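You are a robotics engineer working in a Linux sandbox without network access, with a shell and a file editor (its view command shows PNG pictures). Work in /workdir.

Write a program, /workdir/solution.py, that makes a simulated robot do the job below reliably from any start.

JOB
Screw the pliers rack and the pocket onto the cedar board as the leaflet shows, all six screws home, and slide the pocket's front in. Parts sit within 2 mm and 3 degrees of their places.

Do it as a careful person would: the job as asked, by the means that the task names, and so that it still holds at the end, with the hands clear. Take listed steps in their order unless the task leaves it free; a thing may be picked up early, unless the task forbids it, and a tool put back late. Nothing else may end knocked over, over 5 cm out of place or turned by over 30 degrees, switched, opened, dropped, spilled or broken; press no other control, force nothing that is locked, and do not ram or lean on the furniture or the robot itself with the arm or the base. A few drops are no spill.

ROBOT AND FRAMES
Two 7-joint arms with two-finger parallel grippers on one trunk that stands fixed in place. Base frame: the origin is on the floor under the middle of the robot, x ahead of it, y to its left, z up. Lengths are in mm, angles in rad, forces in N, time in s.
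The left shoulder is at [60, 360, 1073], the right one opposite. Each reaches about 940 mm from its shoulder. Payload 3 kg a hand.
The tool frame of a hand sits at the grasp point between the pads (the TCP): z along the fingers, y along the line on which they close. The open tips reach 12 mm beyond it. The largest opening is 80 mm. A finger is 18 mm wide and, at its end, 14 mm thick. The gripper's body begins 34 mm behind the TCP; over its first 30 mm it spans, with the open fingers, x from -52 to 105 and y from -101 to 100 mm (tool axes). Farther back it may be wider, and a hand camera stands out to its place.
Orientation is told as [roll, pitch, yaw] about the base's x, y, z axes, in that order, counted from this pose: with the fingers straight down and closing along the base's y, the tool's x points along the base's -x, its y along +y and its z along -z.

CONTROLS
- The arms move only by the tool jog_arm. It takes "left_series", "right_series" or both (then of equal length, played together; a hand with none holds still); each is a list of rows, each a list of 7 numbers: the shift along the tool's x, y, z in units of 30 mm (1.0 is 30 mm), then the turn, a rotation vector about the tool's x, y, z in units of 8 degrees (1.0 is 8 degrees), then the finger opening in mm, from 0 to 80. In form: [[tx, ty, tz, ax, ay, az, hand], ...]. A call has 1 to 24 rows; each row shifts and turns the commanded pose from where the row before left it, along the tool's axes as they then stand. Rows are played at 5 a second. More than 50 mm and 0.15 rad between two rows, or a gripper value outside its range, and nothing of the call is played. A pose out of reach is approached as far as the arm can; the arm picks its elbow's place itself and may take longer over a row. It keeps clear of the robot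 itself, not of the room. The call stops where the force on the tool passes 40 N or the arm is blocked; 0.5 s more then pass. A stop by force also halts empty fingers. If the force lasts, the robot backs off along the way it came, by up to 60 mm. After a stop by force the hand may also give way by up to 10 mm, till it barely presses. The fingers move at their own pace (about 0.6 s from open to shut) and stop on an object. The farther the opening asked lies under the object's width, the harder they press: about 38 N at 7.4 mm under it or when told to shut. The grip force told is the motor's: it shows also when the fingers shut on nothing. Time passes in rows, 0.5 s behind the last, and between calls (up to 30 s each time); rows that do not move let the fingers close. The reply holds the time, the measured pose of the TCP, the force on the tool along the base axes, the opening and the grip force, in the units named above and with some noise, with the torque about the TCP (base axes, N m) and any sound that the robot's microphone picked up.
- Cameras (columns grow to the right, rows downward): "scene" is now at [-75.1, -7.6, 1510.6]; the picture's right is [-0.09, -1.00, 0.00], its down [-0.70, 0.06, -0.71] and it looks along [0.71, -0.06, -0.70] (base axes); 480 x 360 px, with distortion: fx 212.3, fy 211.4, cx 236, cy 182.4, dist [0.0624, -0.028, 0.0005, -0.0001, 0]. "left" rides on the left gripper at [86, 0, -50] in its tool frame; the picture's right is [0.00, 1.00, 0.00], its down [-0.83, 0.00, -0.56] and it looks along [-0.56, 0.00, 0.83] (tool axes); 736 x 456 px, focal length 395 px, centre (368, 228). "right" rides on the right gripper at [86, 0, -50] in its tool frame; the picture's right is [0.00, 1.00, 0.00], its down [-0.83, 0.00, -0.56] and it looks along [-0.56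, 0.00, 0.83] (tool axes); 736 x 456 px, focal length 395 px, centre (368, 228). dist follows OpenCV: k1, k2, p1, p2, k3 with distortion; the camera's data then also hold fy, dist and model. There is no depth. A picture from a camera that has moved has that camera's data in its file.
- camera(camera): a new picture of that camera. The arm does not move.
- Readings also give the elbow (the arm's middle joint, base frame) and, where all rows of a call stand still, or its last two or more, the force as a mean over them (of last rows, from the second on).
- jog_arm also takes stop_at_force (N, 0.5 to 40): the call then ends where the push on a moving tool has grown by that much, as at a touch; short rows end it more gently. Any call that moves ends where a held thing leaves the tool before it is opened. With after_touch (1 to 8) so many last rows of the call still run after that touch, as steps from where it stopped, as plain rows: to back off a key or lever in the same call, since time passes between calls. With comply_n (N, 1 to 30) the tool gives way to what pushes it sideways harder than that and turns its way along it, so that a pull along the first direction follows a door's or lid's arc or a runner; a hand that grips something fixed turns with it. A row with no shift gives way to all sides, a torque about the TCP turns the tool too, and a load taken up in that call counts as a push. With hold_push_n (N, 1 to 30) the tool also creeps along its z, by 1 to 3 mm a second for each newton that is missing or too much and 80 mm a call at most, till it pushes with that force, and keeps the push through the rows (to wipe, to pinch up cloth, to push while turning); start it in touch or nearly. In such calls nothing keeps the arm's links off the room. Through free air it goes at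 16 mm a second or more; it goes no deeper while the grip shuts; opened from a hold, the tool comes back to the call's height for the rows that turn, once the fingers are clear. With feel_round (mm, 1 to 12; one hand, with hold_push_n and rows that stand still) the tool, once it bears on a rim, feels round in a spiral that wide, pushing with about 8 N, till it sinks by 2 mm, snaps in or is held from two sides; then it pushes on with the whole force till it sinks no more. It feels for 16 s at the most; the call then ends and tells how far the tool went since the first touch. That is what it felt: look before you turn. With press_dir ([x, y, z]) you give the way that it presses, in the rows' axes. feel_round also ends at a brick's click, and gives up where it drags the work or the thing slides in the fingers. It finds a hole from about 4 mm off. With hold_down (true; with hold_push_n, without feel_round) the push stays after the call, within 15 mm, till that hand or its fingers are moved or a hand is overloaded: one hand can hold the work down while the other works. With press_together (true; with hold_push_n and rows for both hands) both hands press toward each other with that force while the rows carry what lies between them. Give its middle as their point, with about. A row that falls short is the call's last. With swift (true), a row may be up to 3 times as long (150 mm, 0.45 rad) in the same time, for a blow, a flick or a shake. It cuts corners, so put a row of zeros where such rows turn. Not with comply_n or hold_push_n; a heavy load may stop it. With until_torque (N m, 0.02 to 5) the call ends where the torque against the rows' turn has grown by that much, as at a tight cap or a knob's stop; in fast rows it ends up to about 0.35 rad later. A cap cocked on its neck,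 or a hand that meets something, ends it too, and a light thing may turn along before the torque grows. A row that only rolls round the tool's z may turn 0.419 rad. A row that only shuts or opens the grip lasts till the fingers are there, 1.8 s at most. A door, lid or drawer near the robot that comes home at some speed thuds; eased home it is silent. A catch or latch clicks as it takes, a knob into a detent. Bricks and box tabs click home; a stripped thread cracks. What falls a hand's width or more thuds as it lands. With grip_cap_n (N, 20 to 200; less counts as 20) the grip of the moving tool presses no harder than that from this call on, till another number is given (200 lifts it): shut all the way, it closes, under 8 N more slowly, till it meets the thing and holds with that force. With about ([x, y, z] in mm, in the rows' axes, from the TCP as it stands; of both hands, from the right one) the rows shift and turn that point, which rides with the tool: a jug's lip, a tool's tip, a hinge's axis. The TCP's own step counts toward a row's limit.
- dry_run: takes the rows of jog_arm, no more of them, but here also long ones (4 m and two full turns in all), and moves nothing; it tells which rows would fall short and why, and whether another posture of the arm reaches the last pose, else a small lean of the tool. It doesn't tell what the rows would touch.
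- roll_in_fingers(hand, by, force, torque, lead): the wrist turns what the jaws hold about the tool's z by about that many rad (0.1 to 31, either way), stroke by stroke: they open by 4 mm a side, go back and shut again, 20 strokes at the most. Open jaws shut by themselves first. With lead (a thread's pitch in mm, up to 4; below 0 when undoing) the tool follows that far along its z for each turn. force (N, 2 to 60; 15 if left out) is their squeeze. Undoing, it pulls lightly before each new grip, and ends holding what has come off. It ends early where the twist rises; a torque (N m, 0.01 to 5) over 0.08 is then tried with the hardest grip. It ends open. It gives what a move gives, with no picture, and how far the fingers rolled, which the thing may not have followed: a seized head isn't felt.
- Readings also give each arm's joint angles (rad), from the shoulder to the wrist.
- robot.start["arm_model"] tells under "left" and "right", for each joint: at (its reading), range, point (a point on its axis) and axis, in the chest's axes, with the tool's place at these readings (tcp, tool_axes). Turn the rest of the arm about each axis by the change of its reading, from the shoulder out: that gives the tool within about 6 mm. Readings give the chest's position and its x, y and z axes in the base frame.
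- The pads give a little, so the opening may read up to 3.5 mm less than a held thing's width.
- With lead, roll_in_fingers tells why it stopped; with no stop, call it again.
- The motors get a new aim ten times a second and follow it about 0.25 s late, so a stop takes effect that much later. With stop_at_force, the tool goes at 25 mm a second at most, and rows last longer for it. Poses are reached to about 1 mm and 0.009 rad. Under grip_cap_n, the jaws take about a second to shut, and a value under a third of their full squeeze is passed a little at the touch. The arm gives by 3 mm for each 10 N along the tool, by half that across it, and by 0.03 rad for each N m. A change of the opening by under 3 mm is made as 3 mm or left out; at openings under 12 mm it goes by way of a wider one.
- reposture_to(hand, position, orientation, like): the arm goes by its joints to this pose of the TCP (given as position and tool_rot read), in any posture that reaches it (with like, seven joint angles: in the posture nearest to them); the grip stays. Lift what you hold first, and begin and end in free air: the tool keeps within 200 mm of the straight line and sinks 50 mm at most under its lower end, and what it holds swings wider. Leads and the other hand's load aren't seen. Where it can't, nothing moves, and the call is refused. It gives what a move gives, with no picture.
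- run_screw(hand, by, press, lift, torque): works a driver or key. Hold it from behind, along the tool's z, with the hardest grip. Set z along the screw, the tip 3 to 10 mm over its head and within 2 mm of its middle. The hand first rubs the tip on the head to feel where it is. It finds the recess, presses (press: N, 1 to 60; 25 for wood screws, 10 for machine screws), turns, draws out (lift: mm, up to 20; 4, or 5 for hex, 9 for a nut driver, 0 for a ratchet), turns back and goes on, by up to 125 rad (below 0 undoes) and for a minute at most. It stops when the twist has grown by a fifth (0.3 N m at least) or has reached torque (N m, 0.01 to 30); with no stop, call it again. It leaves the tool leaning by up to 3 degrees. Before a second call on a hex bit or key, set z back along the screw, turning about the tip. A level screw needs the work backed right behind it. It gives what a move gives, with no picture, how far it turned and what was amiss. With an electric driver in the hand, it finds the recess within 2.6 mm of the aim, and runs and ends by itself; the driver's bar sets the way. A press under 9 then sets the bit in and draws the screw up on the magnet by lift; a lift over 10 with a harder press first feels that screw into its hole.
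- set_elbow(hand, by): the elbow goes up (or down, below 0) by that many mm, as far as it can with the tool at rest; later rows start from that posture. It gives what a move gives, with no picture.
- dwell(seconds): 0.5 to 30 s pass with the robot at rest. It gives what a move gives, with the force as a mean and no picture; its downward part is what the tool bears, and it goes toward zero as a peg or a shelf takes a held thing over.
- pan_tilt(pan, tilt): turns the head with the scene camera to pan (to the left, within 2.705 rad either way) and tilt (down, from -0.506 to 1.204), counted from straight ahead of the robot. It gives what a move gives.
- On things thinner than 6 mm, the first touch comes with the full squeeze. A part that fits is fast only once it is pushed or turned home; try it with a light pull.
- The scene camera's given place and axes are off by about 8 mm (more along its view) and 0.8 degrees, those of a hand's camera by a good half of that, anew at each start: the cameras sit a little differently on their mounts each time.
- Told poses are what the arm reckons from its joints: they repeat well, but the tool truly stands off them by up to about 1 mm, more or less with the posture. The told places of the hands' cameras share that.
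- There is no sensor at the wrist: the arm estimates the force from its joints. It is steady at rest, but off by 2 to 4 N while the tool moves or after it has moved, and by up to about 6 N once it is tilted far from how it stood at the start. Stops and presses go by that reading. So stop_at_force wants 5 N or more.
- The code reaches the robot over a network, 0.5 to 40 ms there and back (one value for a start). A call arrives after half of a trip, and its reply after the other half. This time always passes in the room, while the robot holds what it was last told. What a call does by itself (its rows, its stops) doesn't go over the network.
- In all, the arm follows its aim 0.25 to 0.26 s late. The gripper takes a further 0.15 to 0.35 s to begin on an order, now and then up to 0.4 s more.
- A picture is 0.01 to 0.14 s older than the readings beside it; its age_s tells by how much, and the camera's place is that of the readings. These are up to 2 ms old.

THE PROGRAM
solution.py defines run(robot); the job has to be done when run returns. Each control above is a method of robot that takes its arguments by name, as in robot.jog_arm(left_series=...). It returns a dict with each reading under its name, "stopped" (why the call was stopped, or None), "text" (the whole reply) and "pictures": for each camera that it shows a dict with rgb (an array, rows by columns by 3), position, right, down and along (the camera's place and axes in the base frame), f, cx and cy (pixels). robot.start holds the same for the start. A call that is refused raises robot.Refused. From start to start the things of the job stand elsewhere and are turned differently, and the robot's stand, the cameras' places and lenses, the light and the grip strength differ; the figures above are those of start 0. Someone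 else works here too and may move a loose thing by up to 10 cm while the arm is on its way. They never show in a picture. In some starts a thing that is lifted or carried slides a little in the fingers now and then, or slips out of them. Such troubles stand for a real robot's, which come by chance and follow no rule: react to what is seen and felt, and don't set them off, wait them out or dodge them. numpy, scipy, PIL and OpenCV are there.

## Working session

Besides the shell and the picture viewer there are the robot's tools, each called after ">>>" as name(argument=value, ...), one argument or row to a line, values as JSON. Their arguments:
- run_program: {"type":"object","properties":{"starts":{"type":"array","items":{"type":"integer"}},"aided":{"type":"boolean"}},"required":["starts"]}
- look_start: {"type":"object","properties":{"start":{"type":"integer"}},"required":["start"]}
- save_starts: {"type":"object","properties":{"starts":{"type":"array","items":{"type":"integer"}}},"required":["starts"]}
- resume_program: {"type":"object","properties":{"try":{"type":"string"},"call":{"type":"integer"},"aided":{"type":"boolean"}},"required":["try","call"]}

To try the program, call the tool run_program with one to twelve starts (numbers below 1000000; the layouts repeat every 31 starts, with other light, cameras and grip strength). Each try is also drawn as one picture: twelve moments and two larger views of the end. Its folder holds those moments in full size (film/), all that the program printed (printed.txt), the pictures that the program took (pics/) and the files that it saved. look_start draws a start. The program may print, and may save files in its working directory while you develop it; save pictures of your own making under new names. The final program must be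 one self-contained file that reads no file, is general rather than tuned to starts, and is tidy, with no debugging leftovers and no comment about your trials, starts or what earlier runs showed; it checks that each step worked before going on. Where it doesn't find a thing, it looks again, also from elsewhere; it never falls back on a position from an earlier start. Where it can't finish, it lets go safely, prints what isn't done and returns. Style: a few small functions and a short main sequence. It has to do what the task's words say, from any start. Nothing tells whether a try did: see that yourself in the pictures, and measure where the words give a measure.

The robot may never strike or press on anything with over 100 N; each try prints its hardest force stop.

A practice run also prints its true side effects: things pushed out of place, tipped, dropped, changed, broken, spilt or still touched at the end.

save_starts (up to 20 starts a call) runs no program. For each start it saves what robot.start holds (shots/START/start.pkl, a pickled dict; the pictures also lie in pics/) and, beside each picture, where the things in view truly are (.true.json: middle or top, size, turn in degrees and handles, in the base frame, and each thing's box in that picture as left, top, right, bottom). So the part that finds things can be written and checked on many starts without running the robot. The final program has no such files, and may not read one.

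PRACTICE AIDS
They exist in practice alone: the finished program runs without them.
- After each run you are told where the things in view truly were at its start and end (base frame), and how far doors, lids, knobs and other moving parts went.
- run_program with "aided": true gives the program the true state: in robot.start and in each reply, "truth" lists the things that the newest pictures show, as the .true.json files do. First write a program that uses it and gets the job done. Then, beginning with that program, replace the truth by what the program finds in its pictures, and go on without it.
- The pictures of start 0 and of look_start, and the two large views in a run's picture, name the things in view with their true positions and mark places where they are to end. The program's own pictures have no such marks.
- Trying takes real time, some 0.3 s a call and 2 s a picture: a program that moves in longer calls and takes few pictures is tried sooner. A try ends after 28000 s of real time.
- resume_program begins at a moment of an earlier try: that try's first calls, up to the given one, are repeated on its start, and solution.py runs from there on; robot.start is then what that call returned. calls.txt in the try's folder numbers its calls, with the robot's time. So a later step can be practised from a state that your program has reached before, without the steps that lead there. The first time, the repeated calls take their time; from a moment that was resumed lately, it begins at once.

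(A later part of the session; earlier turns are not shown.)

View /workdir/pics/m.png

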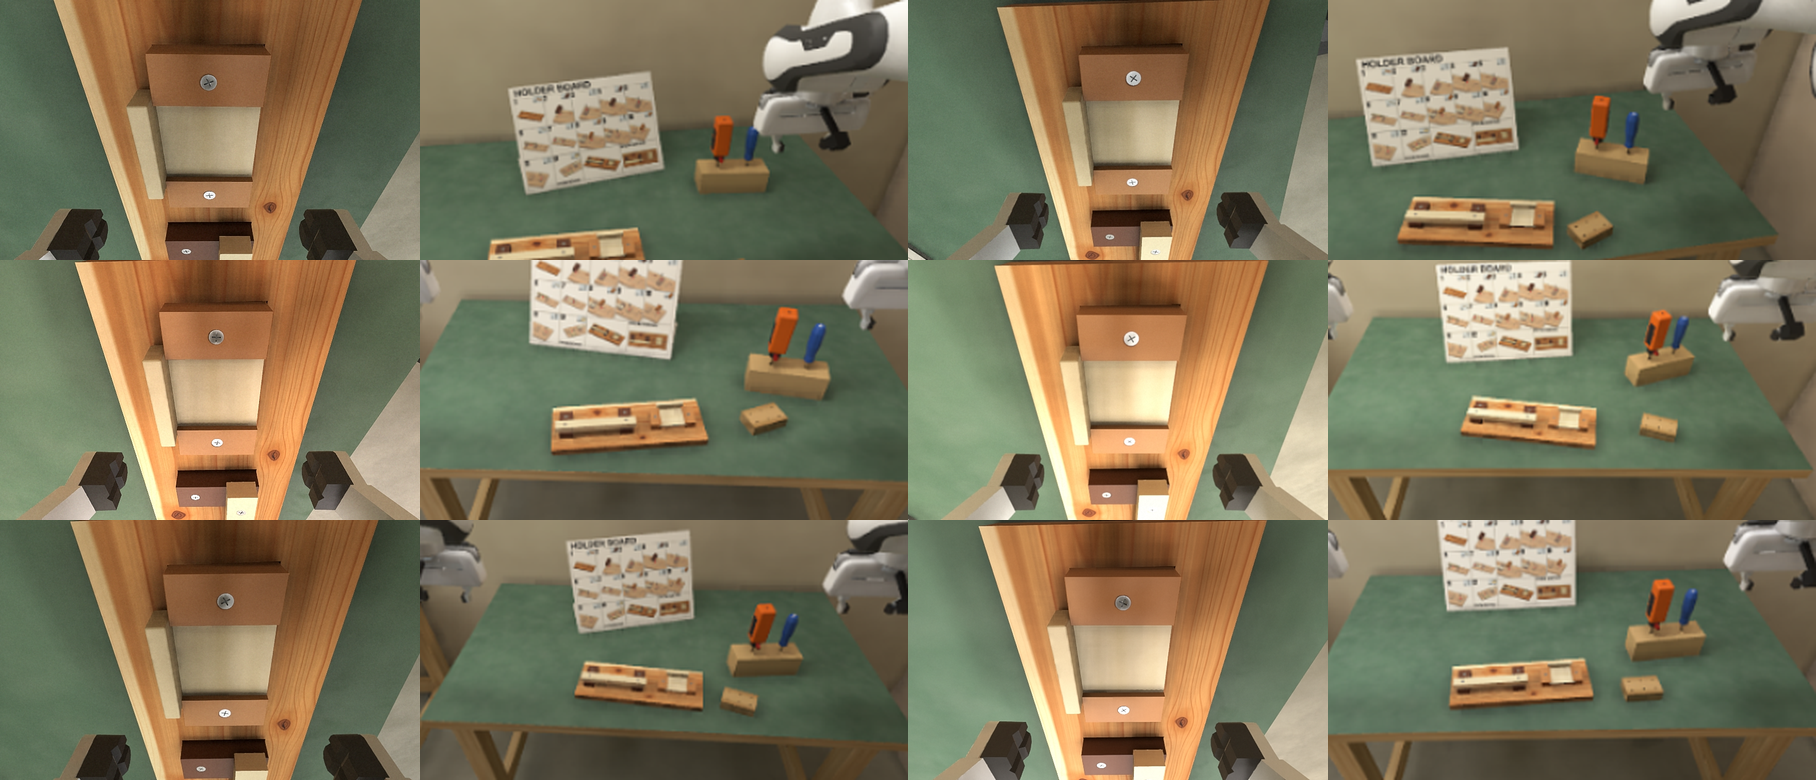

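```bash
cd /workdir; cat dev/p5.py dev/main.py
```

```text
# ---------------------------------------------------------------- the driver and the screws

SCREW, BIT_DEPTH, POINT = 32.0, 3.0, 2.7
GIVE = np.array([0.19, 0.0, 0.3])  # how the tip gives way under a push: mm per N, in the driver's frame
NUDGES = [np.array([radius * np.cos(2.4 * k), radius * np.sin(2.4 * k), 0])
          for k, radius in enumerate([0, 0, *np.linspace(1.0, 2.6, 12)])]


def with_tip(bench, point, yaw=None):
    """The right hand's pose that has the driver upright with its tip at that point."""
    arm = bench.right
    return frame(*point, arm.bearing(point) if yaw is None else yaw) @ inv(bench.held(arm).local)


def tip_height(bench):
    return bench.held(bench.right).pose[2, 3]


def carry_tip(bench, point, yaw=None):
    bench.right.travel(with_tip(bench, point, yaw), TIP_CARRY + DRIVER_GRIP)


def lift_tip(bench, height=TIP_CARRY):
    arm, driver = bench.right, bench.held(bench.right)
    if driver.load:
        arm.move(driver.pose @ frame(*GIVE * driver.load) @ inv(driver.local), pace=3)
        driver.load = 0
    arm.move(raised(arm.pose, height - tip_height(bench)), pace=12)


def driver_seen(view, driver):
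    """The pose that the view suggests for the held driver, which can slide and pivot between the pads."""
    pose = fit(view, driver, 4, ('y', 'roll'), start=driver.pose @ inv(driver.bias))[0]
    pose, match = fit(view, driver, 7, ('z', 'pitch'), ('y', 'z', 'pitch', 'roll'), pose)
    require(match > 0.6 and view.arm.holds(driver), 'the driver is not seen in the fingers')
    return pose


def check_driver(bench, view):
    driver = bench.held(bench.right)
    pose = driver_seen(view, driver) @ driver.bias
    log('driver', desc(inv(driver.pose) @ pose), 'tip in tool', (inv(view.tool) @ pose)[:3, 3].round(2).tolist())
    driver.put(pose, bench.right)


def look_past_driver(bench, target, side, height=TIP_CARRY):
    """A view that has target beside the held driver, to its right (side 1) or left (-1)."""
    arm, pose = bench.right, with_tip(bench, (*target[:2], height))
    camera = pose @ arm.mount
    ray = camera[:3, :3] @ (-0.42 * side, -0.33, 1)
    seen = camera[:3, 3] + ray * (target[2] - camera[2, 3]) / ray[2]
    arm.travel(frame(*(target - seen)) @ pose, TIP_CARRY + DRIVER_GRIP)
    view = arm.look(bench.things)
    check_driver(bench, view)
    return view


def aim_tip(bench, point, yaw=None):
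    """Brings the tip to a point just over its work."""
    pose, tip = with_tip(bench, point, yaw), bench.held(bench.right).local[:3, 3]
    bench.right.travel(raised(pose, 6), TIP_CARRY + DRIVER_GRIP)
    bench.right.settle(pose, [tip], 0.4)


def driver_home(holder):
    """The driver's pose in the left hole of the tool block."""
    return holder.pose @ frame(yaw=0 if holder.pose[1, 0] < 0 else np.pi) @ frame(-42, 0, 6, QUARTER)


def porch(holder):
    """A point for the tip in front of the driver's hole, from where the way in is free."""
    return apply(driver_home(holder), (-120, 0, TIP_CARRY - TABLE - 6))


def see_holder(bench):
    arm, holder = bench.use(bench.right), bench.holder
    arm.grip = 80.0
    arm.travel(arm.sight(holder.middle + 35 * UP, 390, yaw_of(driver_home(holder))), TABLE + 280)
    view = arm.look(bench.things)
    confirm(view, holder, 40)
    expect(view, holder, 12)


def take_driver(bench):
    arm, holder = bench.right, bench.holder
    see_holder(bench)
    driver = Thing(DRIVER, driver_home(holder))
    for tilt in np.arange(DRIVER_TILT, 0.66, 0.03):
        grip = hand_at((0, 0, DRIVER_GRIP), 0, tilt)
        if arm.slack(raised(driver.pose @ grip, 80)) > 2:
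            break
    arm.travel(raised(driver.pose @ grip, 55), TABLE + 270)
    view = arm.look(bench.things)
    pose = fit(view, driver, 6, ('x', 'y'))[0]
    log('driver in holder', tilt, desc(inv(driver.pose) @ pose), fit(view, driver, 0, ANYHOW, start=pose)[1])
    insist(fit(view, driver, 0, ANYHOW, start=pose)[1] > 0.5, holder)
    arm.settle(raised(pose @ grip, 8), [(0, 0, 0)], 0.6)
    arm.move(pose @ grip, pace=3)
    arm.set_grip(0)
    require(abs(arm.opening - 42) < 3, 'the fingers have not closed on the driver')
    view = arm.look(bench.things)
    driver.take(arm, 42, pose, UP)
    seen = driver_seen(view, driver)
    driver.take(arm, 42, seen, (view.camera - seen)[:3, 3])
    log('bias', desc(driver.bias), desc(inv(pose) @ seen @ driver.bias))
    bench.things.append(driver)
    lift_tip(bench, TABLE + 84)
    arm.move(with_tip(bench, porch(holder), yaw_of(pose)))


def stow_driver(bench):
    """Stands the held driver in its hole, feeling for it, and takes the hand away."""
    arm, driver, home = bench.right, bench.held(bench.right), driver_home(bench.holder)
    carry_tip(bench, porch(bench.holder), yaw_of(home))
    for nudge in NUDGES[1:]:
        over = with_tip(bench, home[:3, 3] + 2 * nudge + 68 * UP, yaw_of(home))
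        arm.move(raised(over, 10))
        arm.settle(over, [driver.local[:3, 3]], 0.4)
        if not arm.probe(raised(over, -14), pace=2, stop_at_force=10):
            break
    require(tip_height(bench) < home[2, 3] + 58, 'the driver does not find its hole')
    if arm.probe(raised(arm.pose, home[2, 3] + 7 - tip_height(bench)), pace=5, stop_at_force=15):
        arm.press(12, feel_round=3)
    arm.press(6)
    log('returned', tip_height(bench) - home[2, 3])
    require(tip_height(bench) < home[2, 3] + 6, 'the driver has not gone into its hole')
    arm.set_grip(80)
    bench.things.remove(driver)
    arm.move(arm.pose @ frame(z=-60), pace=15)
    arm.travel(arm.rest, TABLE + 270)


def return_driver(bench):
    bench.use(bench.right)
    view = look_past_driver(bench, apply(driver_home(bench.holder), (0, 0, 64)), 1, TIP_CARRY + 20)
    expect(view, bench.holder, 8)
    stow_driver(bench)


def screw_heads(bench):
    """Looks at the stand; gives the heads of the screws in it, the nearest first."""
    view = look_past_driver(bench, bench.stand.middle, 1)
    expect(view, bench.stand, 10)
    places = [grid(bench.stand.pose @ frame(x, y, 37), 2.4, 0.8) for x in (-30, 0, 30) for y in (-15, 15)]
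    log('heads', [[round(float(view.likeness(place, t).mean()), 2) for t in (STEEL, TAN)] for place in places])
    heads = [place.mean((0, 1)) for place in places
             if np.mean(view.likeness(place, STEEL) - 0.3 * view.likeness(place, TAN)) > 0.1]
    return sorted(heads, key=lambda head: head[0] - head[1])


def set_bit(bench, head):
    """Presses the bit on a head till it turns and drops in, allowing for the arm's giving way forward."""
    arm, driver = bench.right, bench.held(bench.right)
    aim_tip(bench, head + 3 * UP)
    log('   aimed', np.round(apply(inv(driver.pose), head), 1))
    as_held, level = inv(driver.local), raised(driver.pose, head[2] - tip_height(bench))
    arm.move(level @ as_held, level @ frame(-2.3, 0, -4.5) @ as_held, pace=1.3)
    log('   pressed', np.round(apply(inv(driver.pose), head), 1))
    if tip_height(bench) > head[2] - 1.6:
        arm.move(*[driver.pose @ frame(1.5 * np.cos(a), 1.5 * np.sin(a), -0.1 * a) @ as_held for a in range(8)])
        log('   circled', np.round(apply(inv(driver.pose), head), 1))


def take_screw(bench):
    """Draws a screw from the stand on the magnetic bit, unless one is out already that has not yet bitten."""
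    left = 6 - sum(len(part.started) for part in bench.things)
    for nudge in NUDGES:
        heads = screw_heads(bench)
        if len(heads) < left:
            return
        set_bit(bench, heads[0] + 1.6 * nudge)
        lift_tip(bench)
    raise Setback('no screw comes with the bit')


def feel_down(bench, *points):
    """Takes the tip slowly through these points, without turning the driver, till it bears on something."""
    arm, tip = bench.right, bench.held(bench.right).pose[:3, 3]
    arm.probe(*[frame(*point - tip) @ arm.pose for point in points], pace=1.5, stop_at_force=7)
    log('   rests', np.round(bench.held(arm).pose[:3, 3] - bench.mouth, 1))
    return tip_height(bench)


def thread_screw(bench, mouth):
    """Lowers the screw on the bit into the part's hole, feeling for it."""
    for nudge in NUDGES[1:]:
        aim_tip(bench, mouth + nudge + (SCREW - BIT_DEPTH + 2) * UP)
        if any(feel_down(bench, mouth + nudge + 18 * UP) < mouth[2] + 22 for _ in range(2)):
            return
    raise Setback('the screw does not go into its hole')


def drive_to(bench, level, force):
    """Presses the driver, which makes it run, and keeps it upright till its tip is at that level or sinks no more."""
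    arm, driver = bench.right, bench.held(bench.right)
    start = driver.pose
    for count in range(12):
        before, astray = tip_height(bench), apply(inv(start), driver.pose[:3, 3])
        shift = start[:3, :2] @ (GIVE * (driver.load - force) - 0.6 * astray)[:2]
        driver.load = force
        require(not arm.press(force, 6, shift), 'the driver has been stopped')
        log('   driving', force, np.round(bench.held(bench.right).pose[:3, 3] - bench.mouth, 1), 0)
        require(before - tip_height(bench) < 2.5 + force / 4, 'the bit has slipped off the screw')
        if tip_height(bench) < level or count and before - tip_height(bench) < 0.25:
            break
    return tip_height(bench) < level


def start_screw(bench, rest):
    """Pecks with the screw till the tip rests as low as it does over the pilot hole, and the screw bites there.

    Gives where the tip has rested."""
    for count, nudge in enumerate(NUDGES):
        feel_down(bench, rest + nudge + 5 * UP, rest + nudge - 9 * UP)
        tip = bench.held(bench.right).pose[:3, 3]
        if tip[2] < rest[2] + 1.5 + 0.1 * count and drive_to(bench, rest[2] - 2.2, 15):
            return tip
        lift_tip(bench, rest[2] + 5)
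    raise Setback('the screw has not found its pilot hole')


def hole_offset(bench, view, part, place, hole):
    """How far from its place the view shows the hole of a part that is not yet screwed tight."""
    if part.screwed:
        return np.zeros(3)
    part.put(part.pose)
    expect(view, part, 5)
    offset = apply(part.pose, (hole, 0, 0)) - apply(bench.board.pose @ place, (hole, 0, 0))
    log('place', desc(inv(bench.board.pose @ place) @ part.pose))
    require(part.started or norm(offset) < 3, f'the {part.shape.name} has left its place')
    part.put(part.pose, bench.board)
    return offset


def look_at_board(bench, point):
    """Corrects the board's pose by a view past the held driver; gives the view and where it shows that point."""
    view = look_past_driver(bench, apply(bench.board.pose, point), -1)
    expect(view, bench.board)
    return view, view.on_plane(view.project(apply(bench.board.pose, point)), TABLE + point[2])


def drive_screw(bench, place, hole, tight):
    """Screws the part at that place through its hole at that x: home, or only till the screw has bitten."""
    part = bench.part_at(place)
    top, fresh = apply(place, (hole, 0, part.shape.size[2])), hole not in part.started
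    if not bench.held(bench.use(bench.right)):
        take_driver(bench)
    if fresh:
        take_screw(bench)
    view, mouth = look_at_board(bench, top)
    bench.mouth = mouth
    error, standing = np.median(bench.aim_errors, axis=0), SCREW - part.shape.size[2] - POINT
    home = mouth + error - BIT_DEPTH * UP
    thread_screw(bench, mouth + error + hole_offset(bench, view, part, place, hole))
    rested = start_screw(bench, home + standing * UP)
    if fresh:
        require(rested[2] > home[2] + standing - 3, 'there is no screw on the bit')
        bench.aim_errors.append(error + rested - home - standing * UP)
        part.started.append(hole)
        log('aim error', bench.aim_errors[-1].round(1))
    if tight:
        drive_to(bench, home[2] + 4, 19)
        drive_to(bench, home[2] - 5, 29)
        log('screwed', np.round([tip_height(bench) - home[2]], 2))
        require(-4.5 < tip_height(bench) - home[2] < 1.8, 'the screw is not home')
        part.screwed.append(hole)
    lift_tip(bench)
    confirm(look_at_board(bench, top)[0], part, 3 if tight else 10)
    log('moved', (apply(bench.board.pose, top) - mouth).round(1), 'local', desc(part.local))


# ---------------------------------------------------------------- a driver that has slipped out of the fingers

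AXIS = frame(-166.5, 0, 21, pitch=QUARTER)  # the driver's own frame in that of a fallen one with the red end up
SIDE_GRIPS = [hand_at((4, 0, 33), yaw, tilt) for tilt in (-0.2, -0.45) for yaw in (0, np.pi)]
SLANT_GRIP = hand_at((16, 0, 35), 0, -0.72)  # the wrist can stand the driver up from this grip
SLANT_BODY = plain_shape('gripper body', box(50, 200, 20, x=75), None)
ROSE = np.array([[np.cos(a), np.sin(a)] for a in np.linspace(0, 2 * np.pi, 24, endpoint=False)]).T


def orange_pixels(view):
    red, green, blue = np.moveaxis(np.log((view.image + 6) / view.arm.table_colour), -1, 0)
    return np.argwhere(largest_patch((red - blue > 1.2) & (green - blue > 0.3), 3))[:, ::-1]


def spot_driver(bench):
    """Roughly where the fallen driver lies."""
    arm = bench.use(bench.right)
    arm.grip = 80.0
    for x, y, z, tilt in OUTLOOKS:
        arm.travel(hand_at((x, -y, z), 0, tilt), TABLE + 280)
        view = arm.look(bench.things)
        if len(orange_pixels(view)) > 700:
            return view.on_plane(orange_pixels(view).mean(0), TABLE + 30)
    raise Setback('the driver is not found')


def body_pose(views, point):
    """The level pose of the driver's square body at which it covers the orange patches of the views."""
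    patches_seen = [orange_pixels(view) for view in views]
    require(min(map(len, patches_seen)) > 1500, 'the driver is not where it should be')
    extents = np.ravel([(pixels @ ROSE).max(0) for pixels in patches_seen])

    def misses(numbers):
        body = apply(frame(*numbers), corners(box(102, 36, 18, bottom=-18)))
        return np.ravel([(view.project(body) @ ROSE).max(0) for view in views]) - extents

    results = [least_squares(misses, [*point, yaw], loss='soft_l1', x_scale='jac') for yaw in range(3)]
    best = min(results, key=lambda result: result.cost)
    log('body', desc(frame(*best.x)), np.percentile(np.abs(best.fun), [50, 90]).round(1))
    require(np.median(np.abs(best.fun)) < 8, 'the driver is not seen well')
    return frame(*best.x)


def log_colour(views, points):
    return np.mean([np.log(view.sample(view.project(points)) + 10) for view in views], axis=(0, 1, 2))


def red_over_green(views, body):
    """How well the views show the way bar's red end above the nose of a body at that pose, and its green end below."""
    end = np.array([[(x, y, z) for x in (-68, -65) for y in (-2, 2) for z in (17, 20)]])
    return (log_colour(views, apply(body, end)) - log_colour(views, apply(body, end * (1, 1, -1)))) @ (1, -2, 1)


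def see_driver(bench, point):
    """Looks at the fallen driver. Gives it, and how many eighths of a turn toward its +y bring the red end up."""
    arm, views, options = bench.right, [], []
    for turn in (-0.6, 0.6):
        arm.travel(arm.sight(point, 310, arm.bearing(point) + turn), TABLE + 230)
        views.append(arm.look(bench.things))
    for body in body_pose(views, point) @ [frame(), frame(yaw=np.pi)]:
        nose = log_colour(views, apply(body, [[(x, y, 10) for x in (-70, -66, -62) for y in (-8, 8)]])).mean()
        ends = [red_over_green(views, body @ frame(roll=QUARTER * eighths / 2)) for eighths in range(8)]
        log('ends', np.round(ends, 2), round(nose, 2))
        options.append((max(ends) - nose, Thing(FALLEN_DRIVER, body @ frame(z=-21)), np.argmax(ends)))
    return max(options, key=lambda option: option[0])[1:]


def room_for(bench, fallen):
    """How much room there is to roll the fallen driver and to take it up."""
    others, body = [thing for thing in bench.things if thing.carrier is None], Thing(SLANT_BODY, fallen.pose)
    return min(bench.table.margin(fallen.points).min(), norm(fallen.middle - bench.holder.middle) - 140,
               bench.right.slack(fallen.pose @ SLANT_GRIP), *map(fallen.gap, others), min(map(body.gap, others)) + 15)


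def lift_driver(bench, fallen, choices):
    """Takes the fallen driver by its body, with the first of these grips that is in reach."""
    arm = bench.right
    hand = max((fallen.pose @ grip for grip in choices), key=lambda hand: min(arm.slack(hand), 3))
    arm.grip = 42 + 2 * np.clip(finger_room(bench, fallen, hand, 42) - 18, 5, 19)
    arm.travel(raised(hand, 50), TABLE + 230)
    arm.probe(hand, pace=5, stop_at_force=15)
    arm.set_grip(0)
    require(38 < arm.opening < 60, 'the fingers have not closed on the driver')
    driver = Thing(DRIVER, fallen.pose @ AXIS)
    driver.take(arm, 42, driver.pose, UP)
    bench.things.append(driver)
    arm.move(raised(arm.pose, 70), pace=10)


def lay_driver(bench):
    """Lays the driver, which is held from the side, on the roomiest spot; gives where its body lies."""
    arm, driver = bench.right, bench.held(bench.right)
    grip = AXIS @ inv(driver.local)
    spots = [frame(x, y, TABLE, QUARTER * k / 2) for x in range(560, 780, 20) for y in range(-640, -200, 20)
             for k in range(8)]
    spot = max((spot for spot in spots if arm.slack(spot @ grip) > 10),
               key=lambda spot: min(room_for(bench, Thing(FALLEN_DRIVER, spot)), 110) - 0.02 * apart(spot, arm.pose)[0])
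    log('lay', desc(spot), room_for(bench, Thing(FALLEN_DRIVER, spot)))
    arm.travel(raised(spot @ grip, 20), TABLE + 230, 25)
    arm.probe(spot @ grip, pace=3, stop_at_force=8)
    arm.set_grip(70)
    bench.things.remove(driver)
    lift_off(arm)
    return apply(spot, 21 * UP)


def recover_driver(bench):
    """Lays the fallen driver in the open, rolls its red end up, presses the green end in and stands it in its hole."""
    arm = bench.right
    point = lay_driver(bench) if bench.held(arm) else spot_driver(bench)
    see_holder(bench)
    for _ in range(12):
        fallen, eighths = see_driver(bench, point)
        log('fallen', desc(fallen.pose), eighths, round(room_for(bench, fallen)))
        if room_for(bench, fallen) < (45 if eighths in (2, 4, 6) else 20):
            lift_driver(bench, fallen, SIDE_GRIPS)
            point = lay_driver(bench)
        elif eighths:
            tip_over(arm, fallen, 1 if eighths < 5 else -1, -4 if eighths % 2 else 11)
            point = fallen.middle
        else:
            touch_down(arm, fingertips_on(arm, fallen, -36, 0), 30)
            lift_off(arm)
            lift_driver(bench, see_driver(bench, point)[0], [SLANT_GRIP])
            arm.travel(with_tip(bench, (*point[:2], TIP_CARRY + 15)), TABLE + 300, 15)
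            stow_driver(bench)
            bench.driver_astray = False
            return
    raise Setback('the driver does not come to lie with its red end up')


# ---------------------------------------------------------------- the pocket's front

ON_BLOCKS, IN_GROOVES, HOME = frame(106, -10, 36, QUARTER), frame(106, 47, 26, QUARTER), frame(106, 5, 26, QUARTER)


def in_grooves(bench, gap=0.0):
    """The front's pose in line with the grooves, as the blocks have come to stand, that far from home."""
    turn = np.mean([wrap(2 * yaw_of(block.local) - np.pi) / 2 for block in bench.all(BLOCK)])
    return bench.board.pose @ frame(106, 0, 26, QUARTER + turn) @ frame(5 + gap)


def gap_seen(bench, held_as):
    """How far the front is from home. The board slides easily, so this takes a new look at it."""
    arm, board = bench.right, bench.board
    front = Thing(FRONT, arm.pose @ held_as)
    view = arm.look([front if thing.shape is FRONT else thing for thing in bench.things])
    pose, match = fit_board(view, board, 12)
    require(match > 0.45, 'the board is not seen under the front')
    log('board', desc(inv(board.pose) @ pose), round(match, 2))
    board.put(raised(pose, (board.pose - pose)[2, 3]))
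    log('advance', desc(inv(in_grooves(bench)) @ front.pose))
    return (inv(in_grooves(bench)) @ front.pose)[0, 3]


def advance(bench, held_as, gap):
    """Moves the front on toward that gap; gives the gap reached."""
    bench.right.probe(in_grooves(bench, gap) @ inv(held_as), pace=3, stop_at_force=12)
    return gap_seen(bench, held_as)


def way_in(bench):
    """The front's poses on its way in: one corner first, then against that groove's wall for the other to follow."""
    poses = []
    for step, gap in enumerate(np.linspace(62, 46, 22)):
        aside, yaw = np.interp(gap, [53.5, 55.5], [1.2, -2]), np.interp(gap, [46, 51], [0, 0.1])
        poses.append(in_grooves(bench, gap) @ frame(-33, aside, 0.8 * np.sin(step) * (gap > 49), yaw) @ frame(33))
    return poses


def enter_front(bench):
    """The right hand takes the front off the blocks, which tells it their height, and sets it into their grooves."""
    arm, front, (grip, width) = bench.use(bench.right), bench.part_at(ON_BLOCKS), grips(FRONT, 0)[0]
    arm.travel(raised(front.pose @ grip, 45), CARRY)
    expect(arm.look(bench.things), bench.board)
    pick(bench, arm, front, grip, width)
    arm.move(raised(in_grooves(bench, 66) @ inv(front.local), 25))
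    for lift in (0, -0.8, 0.8, -1.5, 1.5):
        require(check_hold(bench, arm, arm.look(bench.things)), 'the front is not seen in the fingers')
        hands = [raised(pose @ inv(front.local), lift) for pose in way_in(bench)]
        arm.settle(hands[0], apply(front.local, corners(FRONT.solids[0])[::2]), 0.6)
        try:
            arm.probe(*hands, stop_at_force=12)
            if gap_seen(bench, front.local) < 51 and advance(bench, front.local, 40) < 46:
                let_go(bench, arm)
                return front.put(bench.board.pose @ IN_GROOVES, bench.board)
        finally:
            if bench.held(arm):
                arm.move(in_grooves(bench, 68) @ inv(front.local), pace=4)
    raise Setback('the front does not go into the grooves')


def push_front(bench):
    """Pushes the front home with one pad, which leaves it free to find its way in the grooves."""
    arm, front = bench.use(bench.right), bench.part_at(IN_GROOVES)
    pushed_as, gap, arm.grip = inv(frame(-35) @ grips(FRONT, 0)[0][0]), 46, 80.0
    arm.travel(raised(in_grooves(bench, 54) @ inv(pushed_as), 30), CARRY)
    arm.move(in_grooves(bench, 54) @ inv(pushed_as), pace=5, stop_at_force=10)
    for _ in range(7):
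        goal = max(gap - 16, -2.5)
        gap = advance(bench, pushed_as, goal)
        if goal < -2 and gap < 1.5:
            break
    arm.move(in_grooves(bench, gap + 4) @ inv(pushed_as), pace=3)
    arm.move(raised(arm.pose, 50), pace=15)
    pose, match = fit(arm.look(bench.things), front, 4, fine=ANYHOW, start=in_grooves(bench))
    log('front in', desc(inv(in_grooves(bench)) @ pose), match)
    short, aside, above = np.abs((inv(in_grooves(bench)) @ pose)[:3, 3])
    require(match > 0.5 and short < 1.5 and max(aside, above) < 3.5, 'the front is not home')
    front.put(bench.board.pose @ HOME, bench.board)


# ---------------------------------------------------------------- the job

LEAFLET = [('left spacer', SPACER, frame(-145, 0, 16, QUARTER), [20]),
           ('right spacer', SPACER, frame(-5, 0, 16, QUARTER), [20]),
           ('bar', BAR, frame(-75, -20, 36), [70, -70]),
           ('left block', BLOCK, frame(66, 0, 16, QUARTER), [0]),
           ('right block', BLOCK, frame(146, 0, 16, -QUARTER), [0])]
MOST_SETBACKS = 14


def open_steps(bench):
    """What is left of the leaflet, in its order: what is to be done, the function and its arguments."""
    steps = []
    for name, shape, place, holes in LEAFLET:
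        part = bench.part_at(place)
        if not part:
            steps.append((f'place the {name}', mount, (shape, place)))
        steps += [(f'start a screw of the {name}', drive_screw, (place, hole, False))
                  for hole in holes[1:] if not (part and hole in part.started)]
        steps += [(f'drive a screw of the {name}', drive_screw, (place, hole, True))
                  for hole in holes if not (part and hole in part.screwed)]
    if bench.all(DRIVER):
        steps.append(('put the driver back', return_driver, ()))
    if not bench.part_at(ON_BLOCKS, IN_GROOVES, HOME):
        steps.append(('fetch the front', mount, (FRONT, ON_BLOCKS)))
    if not bench.part_at(IN_GROOVES, HOME):
        steps.append(('set the front into the grooves', enter_front, ()))
    if not bench.part_at(HOME):
        steps.append(('push the front home', push_front, ()))
    return steps


def lift_hands(bench):
    """Brings both hands up off the work, and notes what has slipped out of them."""
    for arm in bench.arms:
        thing = bench.held(arm)
        if thing and not arm.holds(thing):
            bench.drop(thing)
            thing = None
        if thing is None and arm.grip < 80:
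            arm.set_grip(min(80.0, arm.opening + 10))
        if thing and thing.shape is DRIVER:
            lift_tip(bench)
        else:
            height = np.clip(arm.height + (0 if thing else 50), TABLE + 130, TABLE + 340)
            arm.probe(raised(arm.pose, height - arm.height), pace=15)
            require(thing is None or arm.holds(thing), 'a part has slipped out of the fingers')


def beyond_repair(bench):
    """Whether a part that already hangs on a screw has been lost."""
    return any(thing.started for thing in bench.lost())


def get_ready(bench):
    """Takes stock of the table, lays down any held part and brings the board within reach."""
    lift_hands(bench)
    survey(bench)
    if not bench.left.calibrated:
        calibrate(bench, bench.right)
        calibrate(bench, bench.left)
        survey(bench)
    for arm in bench.arms[::-1]:
        if bench.held(arm) and bench.held(arm).shape is not DRIVER:
            put_down(bench, arm)
    if bench.driver_astray:
        recover_driver(bench)
    if board_slack(bench, bench.board.pose) < (0 if bench.part_at(LEAFLET[0][2]) else 10):
        if bench.all(DRIVER):
            return_driver(bench)
        bring_board(bench)


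def clear_hands(bench):
    """Lets go of what is still held, and takes both hands away."""
    lift_hands(bench)
    if bench.all(DRIVER) and bench.driver_astray:
        lay_driver(bench)
    elif bench.all(DRIVER):
        return_driver(bench)
    for arm in bench.arms:
        if bench.held(arm):
            put_down(bench, arm)
    for arm in bench.arms:
        bench.use(arm)


def attempt(bench, name, step, arguments=()):
    """Does a step; tells whether it has worked."""
    log('=== STEP', name)
    try:
        step(bench, *arguments)
    except (Setback, bench.robot.Refused) as setback:
        print(f'Trying to {name}: {setback}.')
        return False
    return True


def run(robot):
    bench, ready, setbacks = Bench(robot), False, 0
    while open_steps(bench) and setbacks < MOST_SETBACKS and not beyond_repair(bench):
        ready = attempt(bench, *open_steps(bench)[0]) if ready else attempt(bench, 'get ready', get_ready)
        setbacks += not ready
    attempt(bench, 'clear the hands', clear_hands)
    for name, _, _ in open_steps(bench):
        print('Not done:', name)
```

View /workdir/runs/088_start272/film.png

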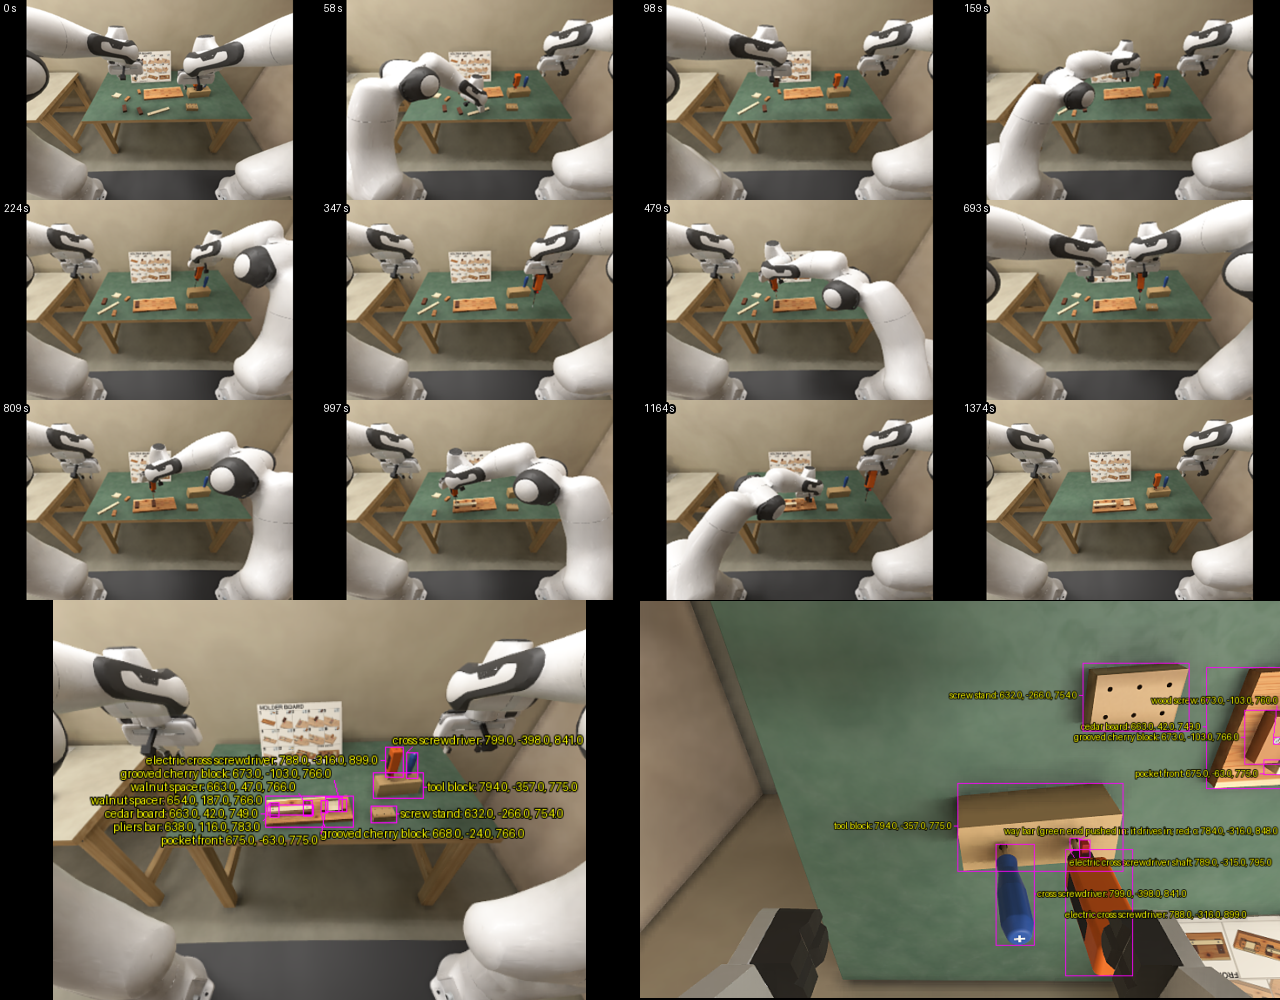

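```bash
cd /workdir; ls runs/088_start272/pics | grep png | tr '\n' ' '; cat dev/lk.py
```

```text
000_left.png 000_right.png 000_scene.png 004_left.png 005_right.png 009_right.png 012_right.png 014_right.png 017_right.png 019_right.png 023_left.png 026_left.png 028_left.png 031_left.png 033_left.png 036_left.png 037_right.png 041_left.png 048_left.png 052_left.png 060_left.png 066_left.png 072_left.png 073_right.png 077_left.png 086_left.png 093_left.png 097_left.png 105_left.png 111_left.png 115_left.png 123_left.png 133_left.png 136_left.png 138_left.png 140_left.png 146_left.png 149_left.png 159_left.png 163_right.png 165_right.png 169_right.png 174_right.png 182_right.png 184_right.png 263_left.png 264_right.png 268_right.png 270_right.png 353_left.png 354_right.png 357_right.png 359_right.png 456_left.png 457_right.png 460_right.png 462_right.png 486_left.png 487_right.png 490_right.png 492_right.png 510_left.png 511_right.png 514_right.png 516_right.png 540_right.png 543_left.png 548_left.png 551_left.png 565_left.png 569_right.png 576_right.png 578_right.png 595_right.png 598_left.png 603_left.png 606_left.png 615_left.png 621_left.png 632_left.png 635_right.png 642_right.png 645_right.png 662_right.png 664_right.png 671_right.png 673_right.png 692_right.png 694_right.png 712_right.png 715_left.png 717_left.png 719_left.png 721_left.png 723_left.png 728_left.png 731_left.png 739_left.png 743_right.png 755_right.png 764_right.png 772_right.png 780_right.png 782_right.png 796_right.png 799_left.png 804_left.png 808_left.png 815_left.png 818_right.png 826_right.png 834_right.png 845_right.png 852_right.png 854_right.png 869_right.png 871_right.png 883_left.png 889_left.png 893_left.png 903_left.png 906_right.png 908_right.png 913_right.png 916_right.png 919_right.png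 921_right.png 927_right.png 929_right.png 932_right.png 934_right.png 937_right.png from t_drv import *
import re
def cams(run):
    """all camera calls: (file, side, call no, following log lines, opening)"""
    R=f'/workdir/runs/{run}/'; L=open(R+'trace.txt').read().split('\n')
    fs=sorted((f for f in glob.glob(R+'pics/*.png') if '/000_' not in f),key=lambda f:int(f.split('/')[-1].split('_')[0])); out=[]; op={'left':80,'right':80}; k=0
    for i,l in enumerate(L):
        m=re.match(r"  #(\d+) camera \{'camera': '(\w+)'",l)
        if m:
            fol=list(itertools.takewhile(lambda x:not x.startswith('  #'),L[i+1:i+30])); out.append((fs[k],m[2],int(m[1]),fol,op[m[2]])); k+=1
        elif l.startswith('  #'):
            sides=re.findall(r"'(left|right)':",l); os_=re.findall(r' o([\d.]+) g',l)
            for s,o in zip(sides,os_): op[s]=float(o)
    return out
_at={}
def tool_at(run,n,side):
    if run not in _at:
        last={}; at={}
        for l in open(f'/workdir/runs/{run}/trace.txt').read().split('\n'):
            m=re.match(r"  #(\d+) (\w+) (\{.*?\})",l)
            if not m: continue
            sides=re.findall(r"'(left|right)'",m[3]); ps=re.findall(r'\| (\[.*?\]) (\[.*?\])',l)
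            for s,(p,r) in zip(sides,ps): r=eval(r); last[s]=frame(*eval(p),r[2],r[1],r[0])@DOWN
            at[int(m[1])]=dict(last)
        _at[run]=at
    return _at[run][n][side]
def view_of(b,run,c):
    f,s,n,fol,o=c; a=getattr(b,s); p=loadpic(f); a.pose=tool_at(run,n,s).copy(); a.pose[:3,:3]=told_tool(p)[:3,:3]; a.opening=o; return View(p,a,b.things)
def state(run,n,after=False):
    R=f'/workdir/runs/{run}/'; sts=sorted(int(re.search(r'state_(\d+)',f)[1]) for f in glob.glob(R+'state_*.pkl'))
    return load_state(None,R+f'state_{min(s for s in sts if s>=n) if after else max(s for s in sts if s<n)}.pkl')
def pose_in(l):
    x=eval(re.search(r'\[.*?\]',l)[0]); return frame(*x[:3],np.radians(x[3]))
if __name__=='__main__':
    run=sys.argv[1].replace('_','_start'); ns=[int(a) for a in sys.argv[2:]]; ims=[]
    for f,s,n,fol,o in cams(run):
        if n in ns: ims.append(loadpic(f)['rgb']); print(n,f[-14:],fol[:2])
    mont(ims,'/workdir/pics/m.png',cols=2)
```

```bash
cd /workdir; python3 - <<'E'
from PIL import Image, ImageDraw
R='runs/088_start272/pics/'
ns=['182_right','184_right','270_right','359_right','462_right','492_right','516_right','540_right','712_right']
W=Image.new('RGB',(736*3,456*3))
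for i,n in enumerate(ns):
    im=Image.open(R+n+'.png').convert('RGB'); ImageDraw.Draw(im).text((5,5),n,fill=(255,255,0)); W.paste(im,(736*(i%3),456*(i//3)))
W=W.resize((1840,1140)); W.save('pics/m.png')
E
```

```text
(no output)
```

View /workdir/pics/m.png

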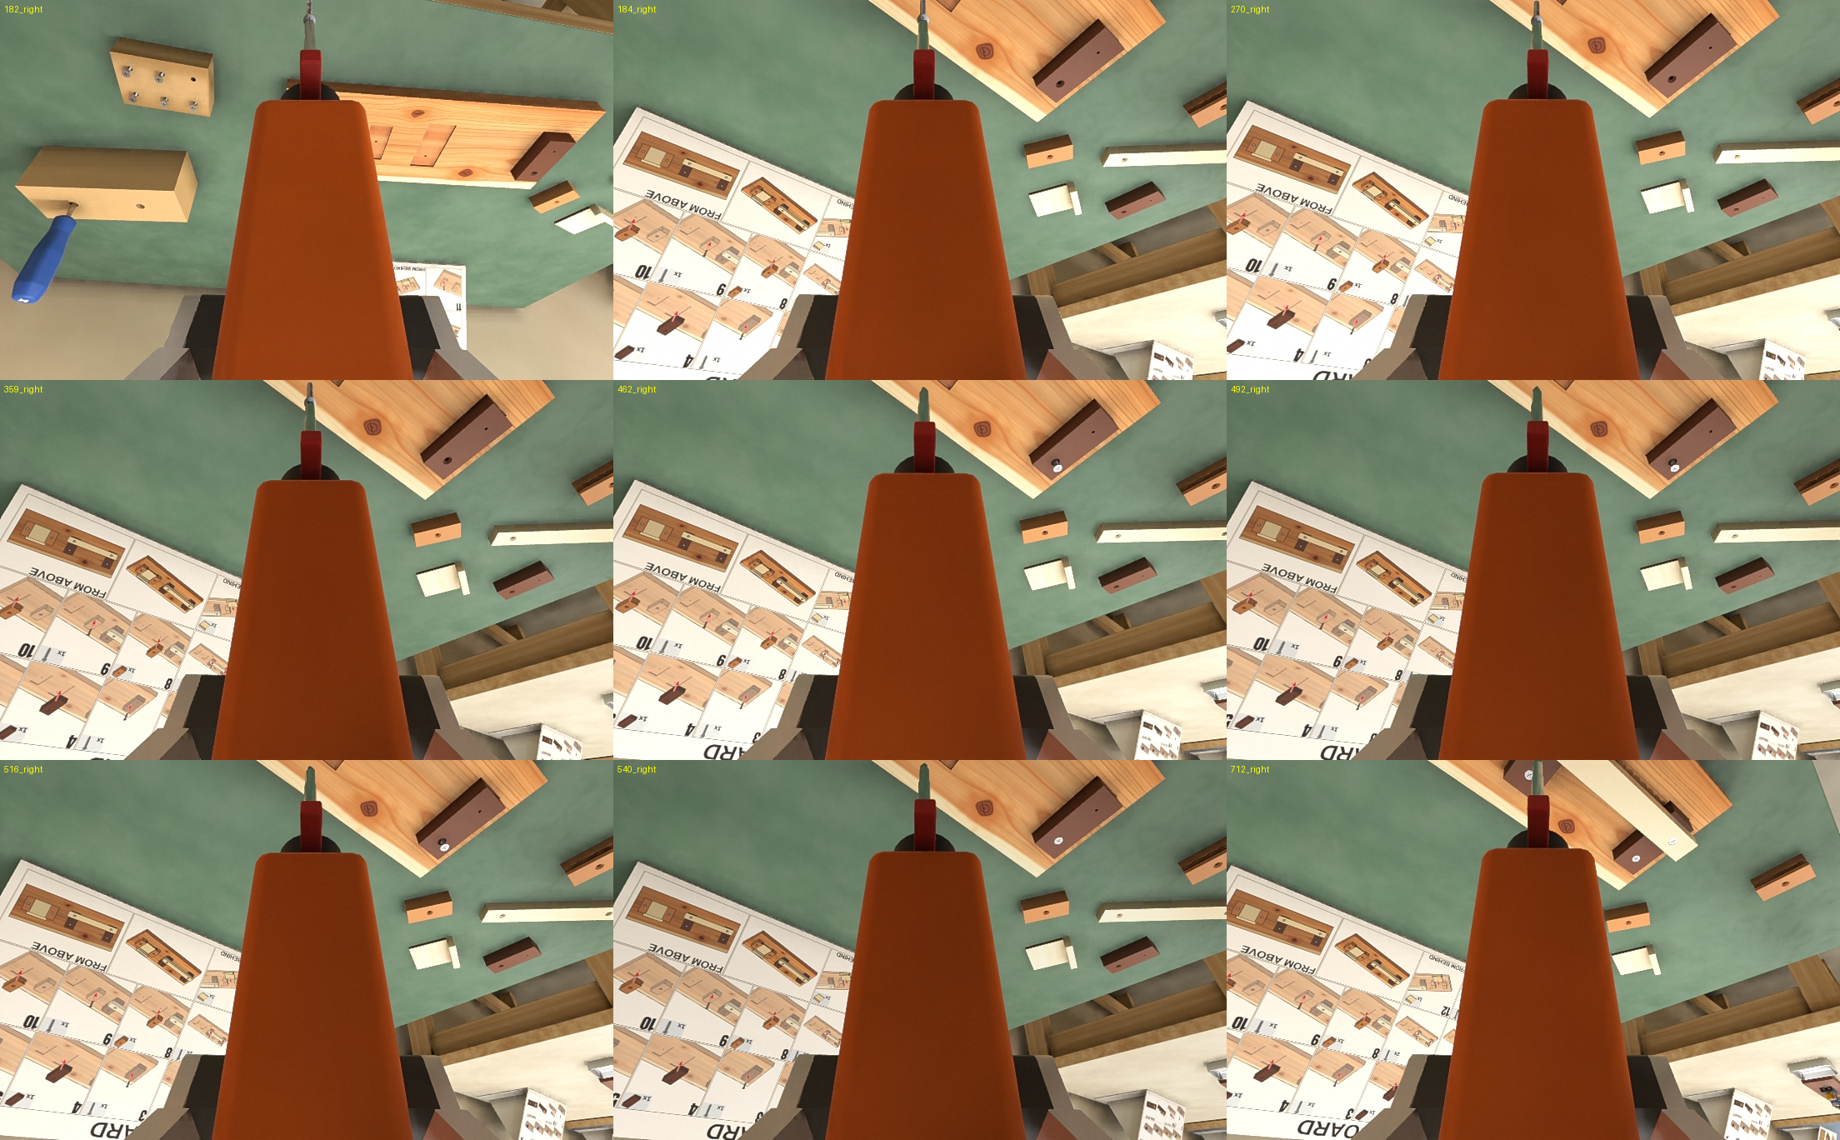

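```bash
cd /workdir; cp solution.py final_088.py; cat dev/go.sh; dev/go.sh 4
```

```text
#!/bin/bash
# go.sh BUDGET [RUN(025_0) CALL [STEPS]]
cd /workdir; dev/build.sh dev/m2.py
if [ -n "$2" ]; then R=$(basename runs/${2/_/_start}); echo "RESUME=('$R',$3)" >> solution.py; ls runs/$R/state_$3.pkl; else echo "RESUME=None" >> solution.py; fi
echo "BUDGET=$1; STEPS=${4:-999}" >> solution.py
python3 -m pyflakes solution.py 2>/dev/null
```

```bash
cd /workdir; cat dev/m2.py; sed -i 's/^BUDGET=4; STEPS=999/BUDGET=6; STEPS=8/' solution.py; tail -2 solution.py
```

```text
def run(robot):
    import traceback
    bench = load_state(robot, f'/workdir/runs/{RESUME[0]}/state_{RESUME[1]}.pkl') if RESUME else Bench(Spy(robot))
    ready, setbacks = bool(RESUME) and bench.ready, 0
    try:
        for _ in range(STEPS):
            if setbacks >= BUDGET or not open_steps(bench) or beyond_repair(bench): break
            bench.ready = ready; save_state(bench)
            ready = attempt(bench, *open_steps(bench)[0]) if ready else attempt(bench, 'get ready', get_ready)
            setbacks += not ready
        bench.ready = ready; save_state(bench)
        if STEPS == 999: attempt(bench, 'clear the hands', clear_hands)
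        for name, _, _ in open_steps(bench)[:1]:
            print('Not done:', name)
    except Exception as e:
        print('CRASH', traceback.format_exc()[-600:])
RESUME=None
BUDGET=6; STEPS=8
```

>>> run_program(
  starts=[272],
)

```text
start 272: the program ran to its end; ended at 652 s after 416 calls; force stops 0; side effects: hb tools power is still touched; picture: runs/089_start272/film.png
truly, at the start (base frame, mm): cedar board middle [820.0, -38.0, 749.0], turned -84.0 degrees; walnut spacer middle [599.0, 159.0, 750.0], turned -156.0 degrees; walnut spacer middle [631.0, 289.0, 750.0], turned -164.0 degrees; pliers bar middle [592.0, 5.0, 747.0], turned -69.0 degrees; grooved cherry block middle [846.0, 190.0, 750.0], turned -161.0 degrees; grooved cherry block middle [748.0, 286.0, 750.0], turned -29.0 degrees; pocket front middle [804.0, 396.0, 750.0], turned 68.0 degrees; wood screw middle [615.0, -239.0, 761.0], turned -92.0 degrees; wood screw middle [614.0, -269.0, 761.0], turned -92.0 degrees; wood screw middle [613.0, -299.0, 761.0], turned -92.0 degrees; wood screw middle [645.0, -240.0, 761.0], turned -92.0 degrees; wood screw middle [644.0, -270.0, 761.0], turned -92.0 degrees; wood screw middle [643.0, -300.0, 761.0], turned -92.0 degrees; screw stand middle [628.0, -269.0, 754.0], turned -92.0 degrees; electric cross screwdriver middle [789.0, -315.0, 899.0], turned -84.0 degrees; way bar (green end pushed in: it drives in; red: o middle [784.0, -316.0, 848.0], slid to 5.0 (shut -5.0, open 5.0)
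truly, at the end (base frame, mm): cedar board middle [669.0, 41.0, 749.0], turned -86.0 degrees; walnut spacer middle [668.0, 46.0, 766.0], turned -176.0 degrees; walnut spacer middle [657.0, 186.0, 766.0], turned -175.0 degrees; pliers bar middle [643.0, 117.0, 783.0], turned -90.0 degrees; grooved cherry block middle [579.0, 360.0, 750.0], turned -180.0 degrees; grooved cherry block middle [748.0, 286.0, 750.0], turned -29.0 degrees; pocket front middle [804.0, 396.0, 750.0], turned 68.0 degrees; wood screw middle [677.0, 187.0, 760.0], turned -96.0 degrees; wood screw middle [688.0, 48.0, 760.0], turned -128.0 degrees; wood screw middle [612.0, -303.0, 761.0], turned -90.0 degrees; wood screw middle [536.0, -141.0, 880.0], turned -29.0 degrees; wood screw middle [641.0, -273.0, 761.0], turned -90.0 degrees; wood screw middle [641.0, -303.0, 761.0], turned -90.0 degrees; electric cross screwdriver middle [585.0, -140.0, 1039.0], turned -90.0 degrees; way bar (green end pushed in: it drives in; red: o middle [565.0, -141.0, 992.0], slid to 5.0 (shut -5.0, open 5.0); electric cross screwdriver shaft middle [554.0, -141.0, 940.0], turned to -8042.3 degrees (shut 0.0, open 360.0)
truly, parts that move: way bar (green end pushed in: it drives in; red: o slides from -5 (shut) to 5 (open) mm: 5 at the start, 5 to 5 on the way, 5 at the end; electric cross screwdriver shaft turns from 0 (shut) to 360 (open) degrees: 0 at the start, -8042.3 to 0 on the way, -8042.3 at the end
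Trying to start a screw of the bar: the screw has not found its pilot hole.
Not done: start a screw of the bar
```

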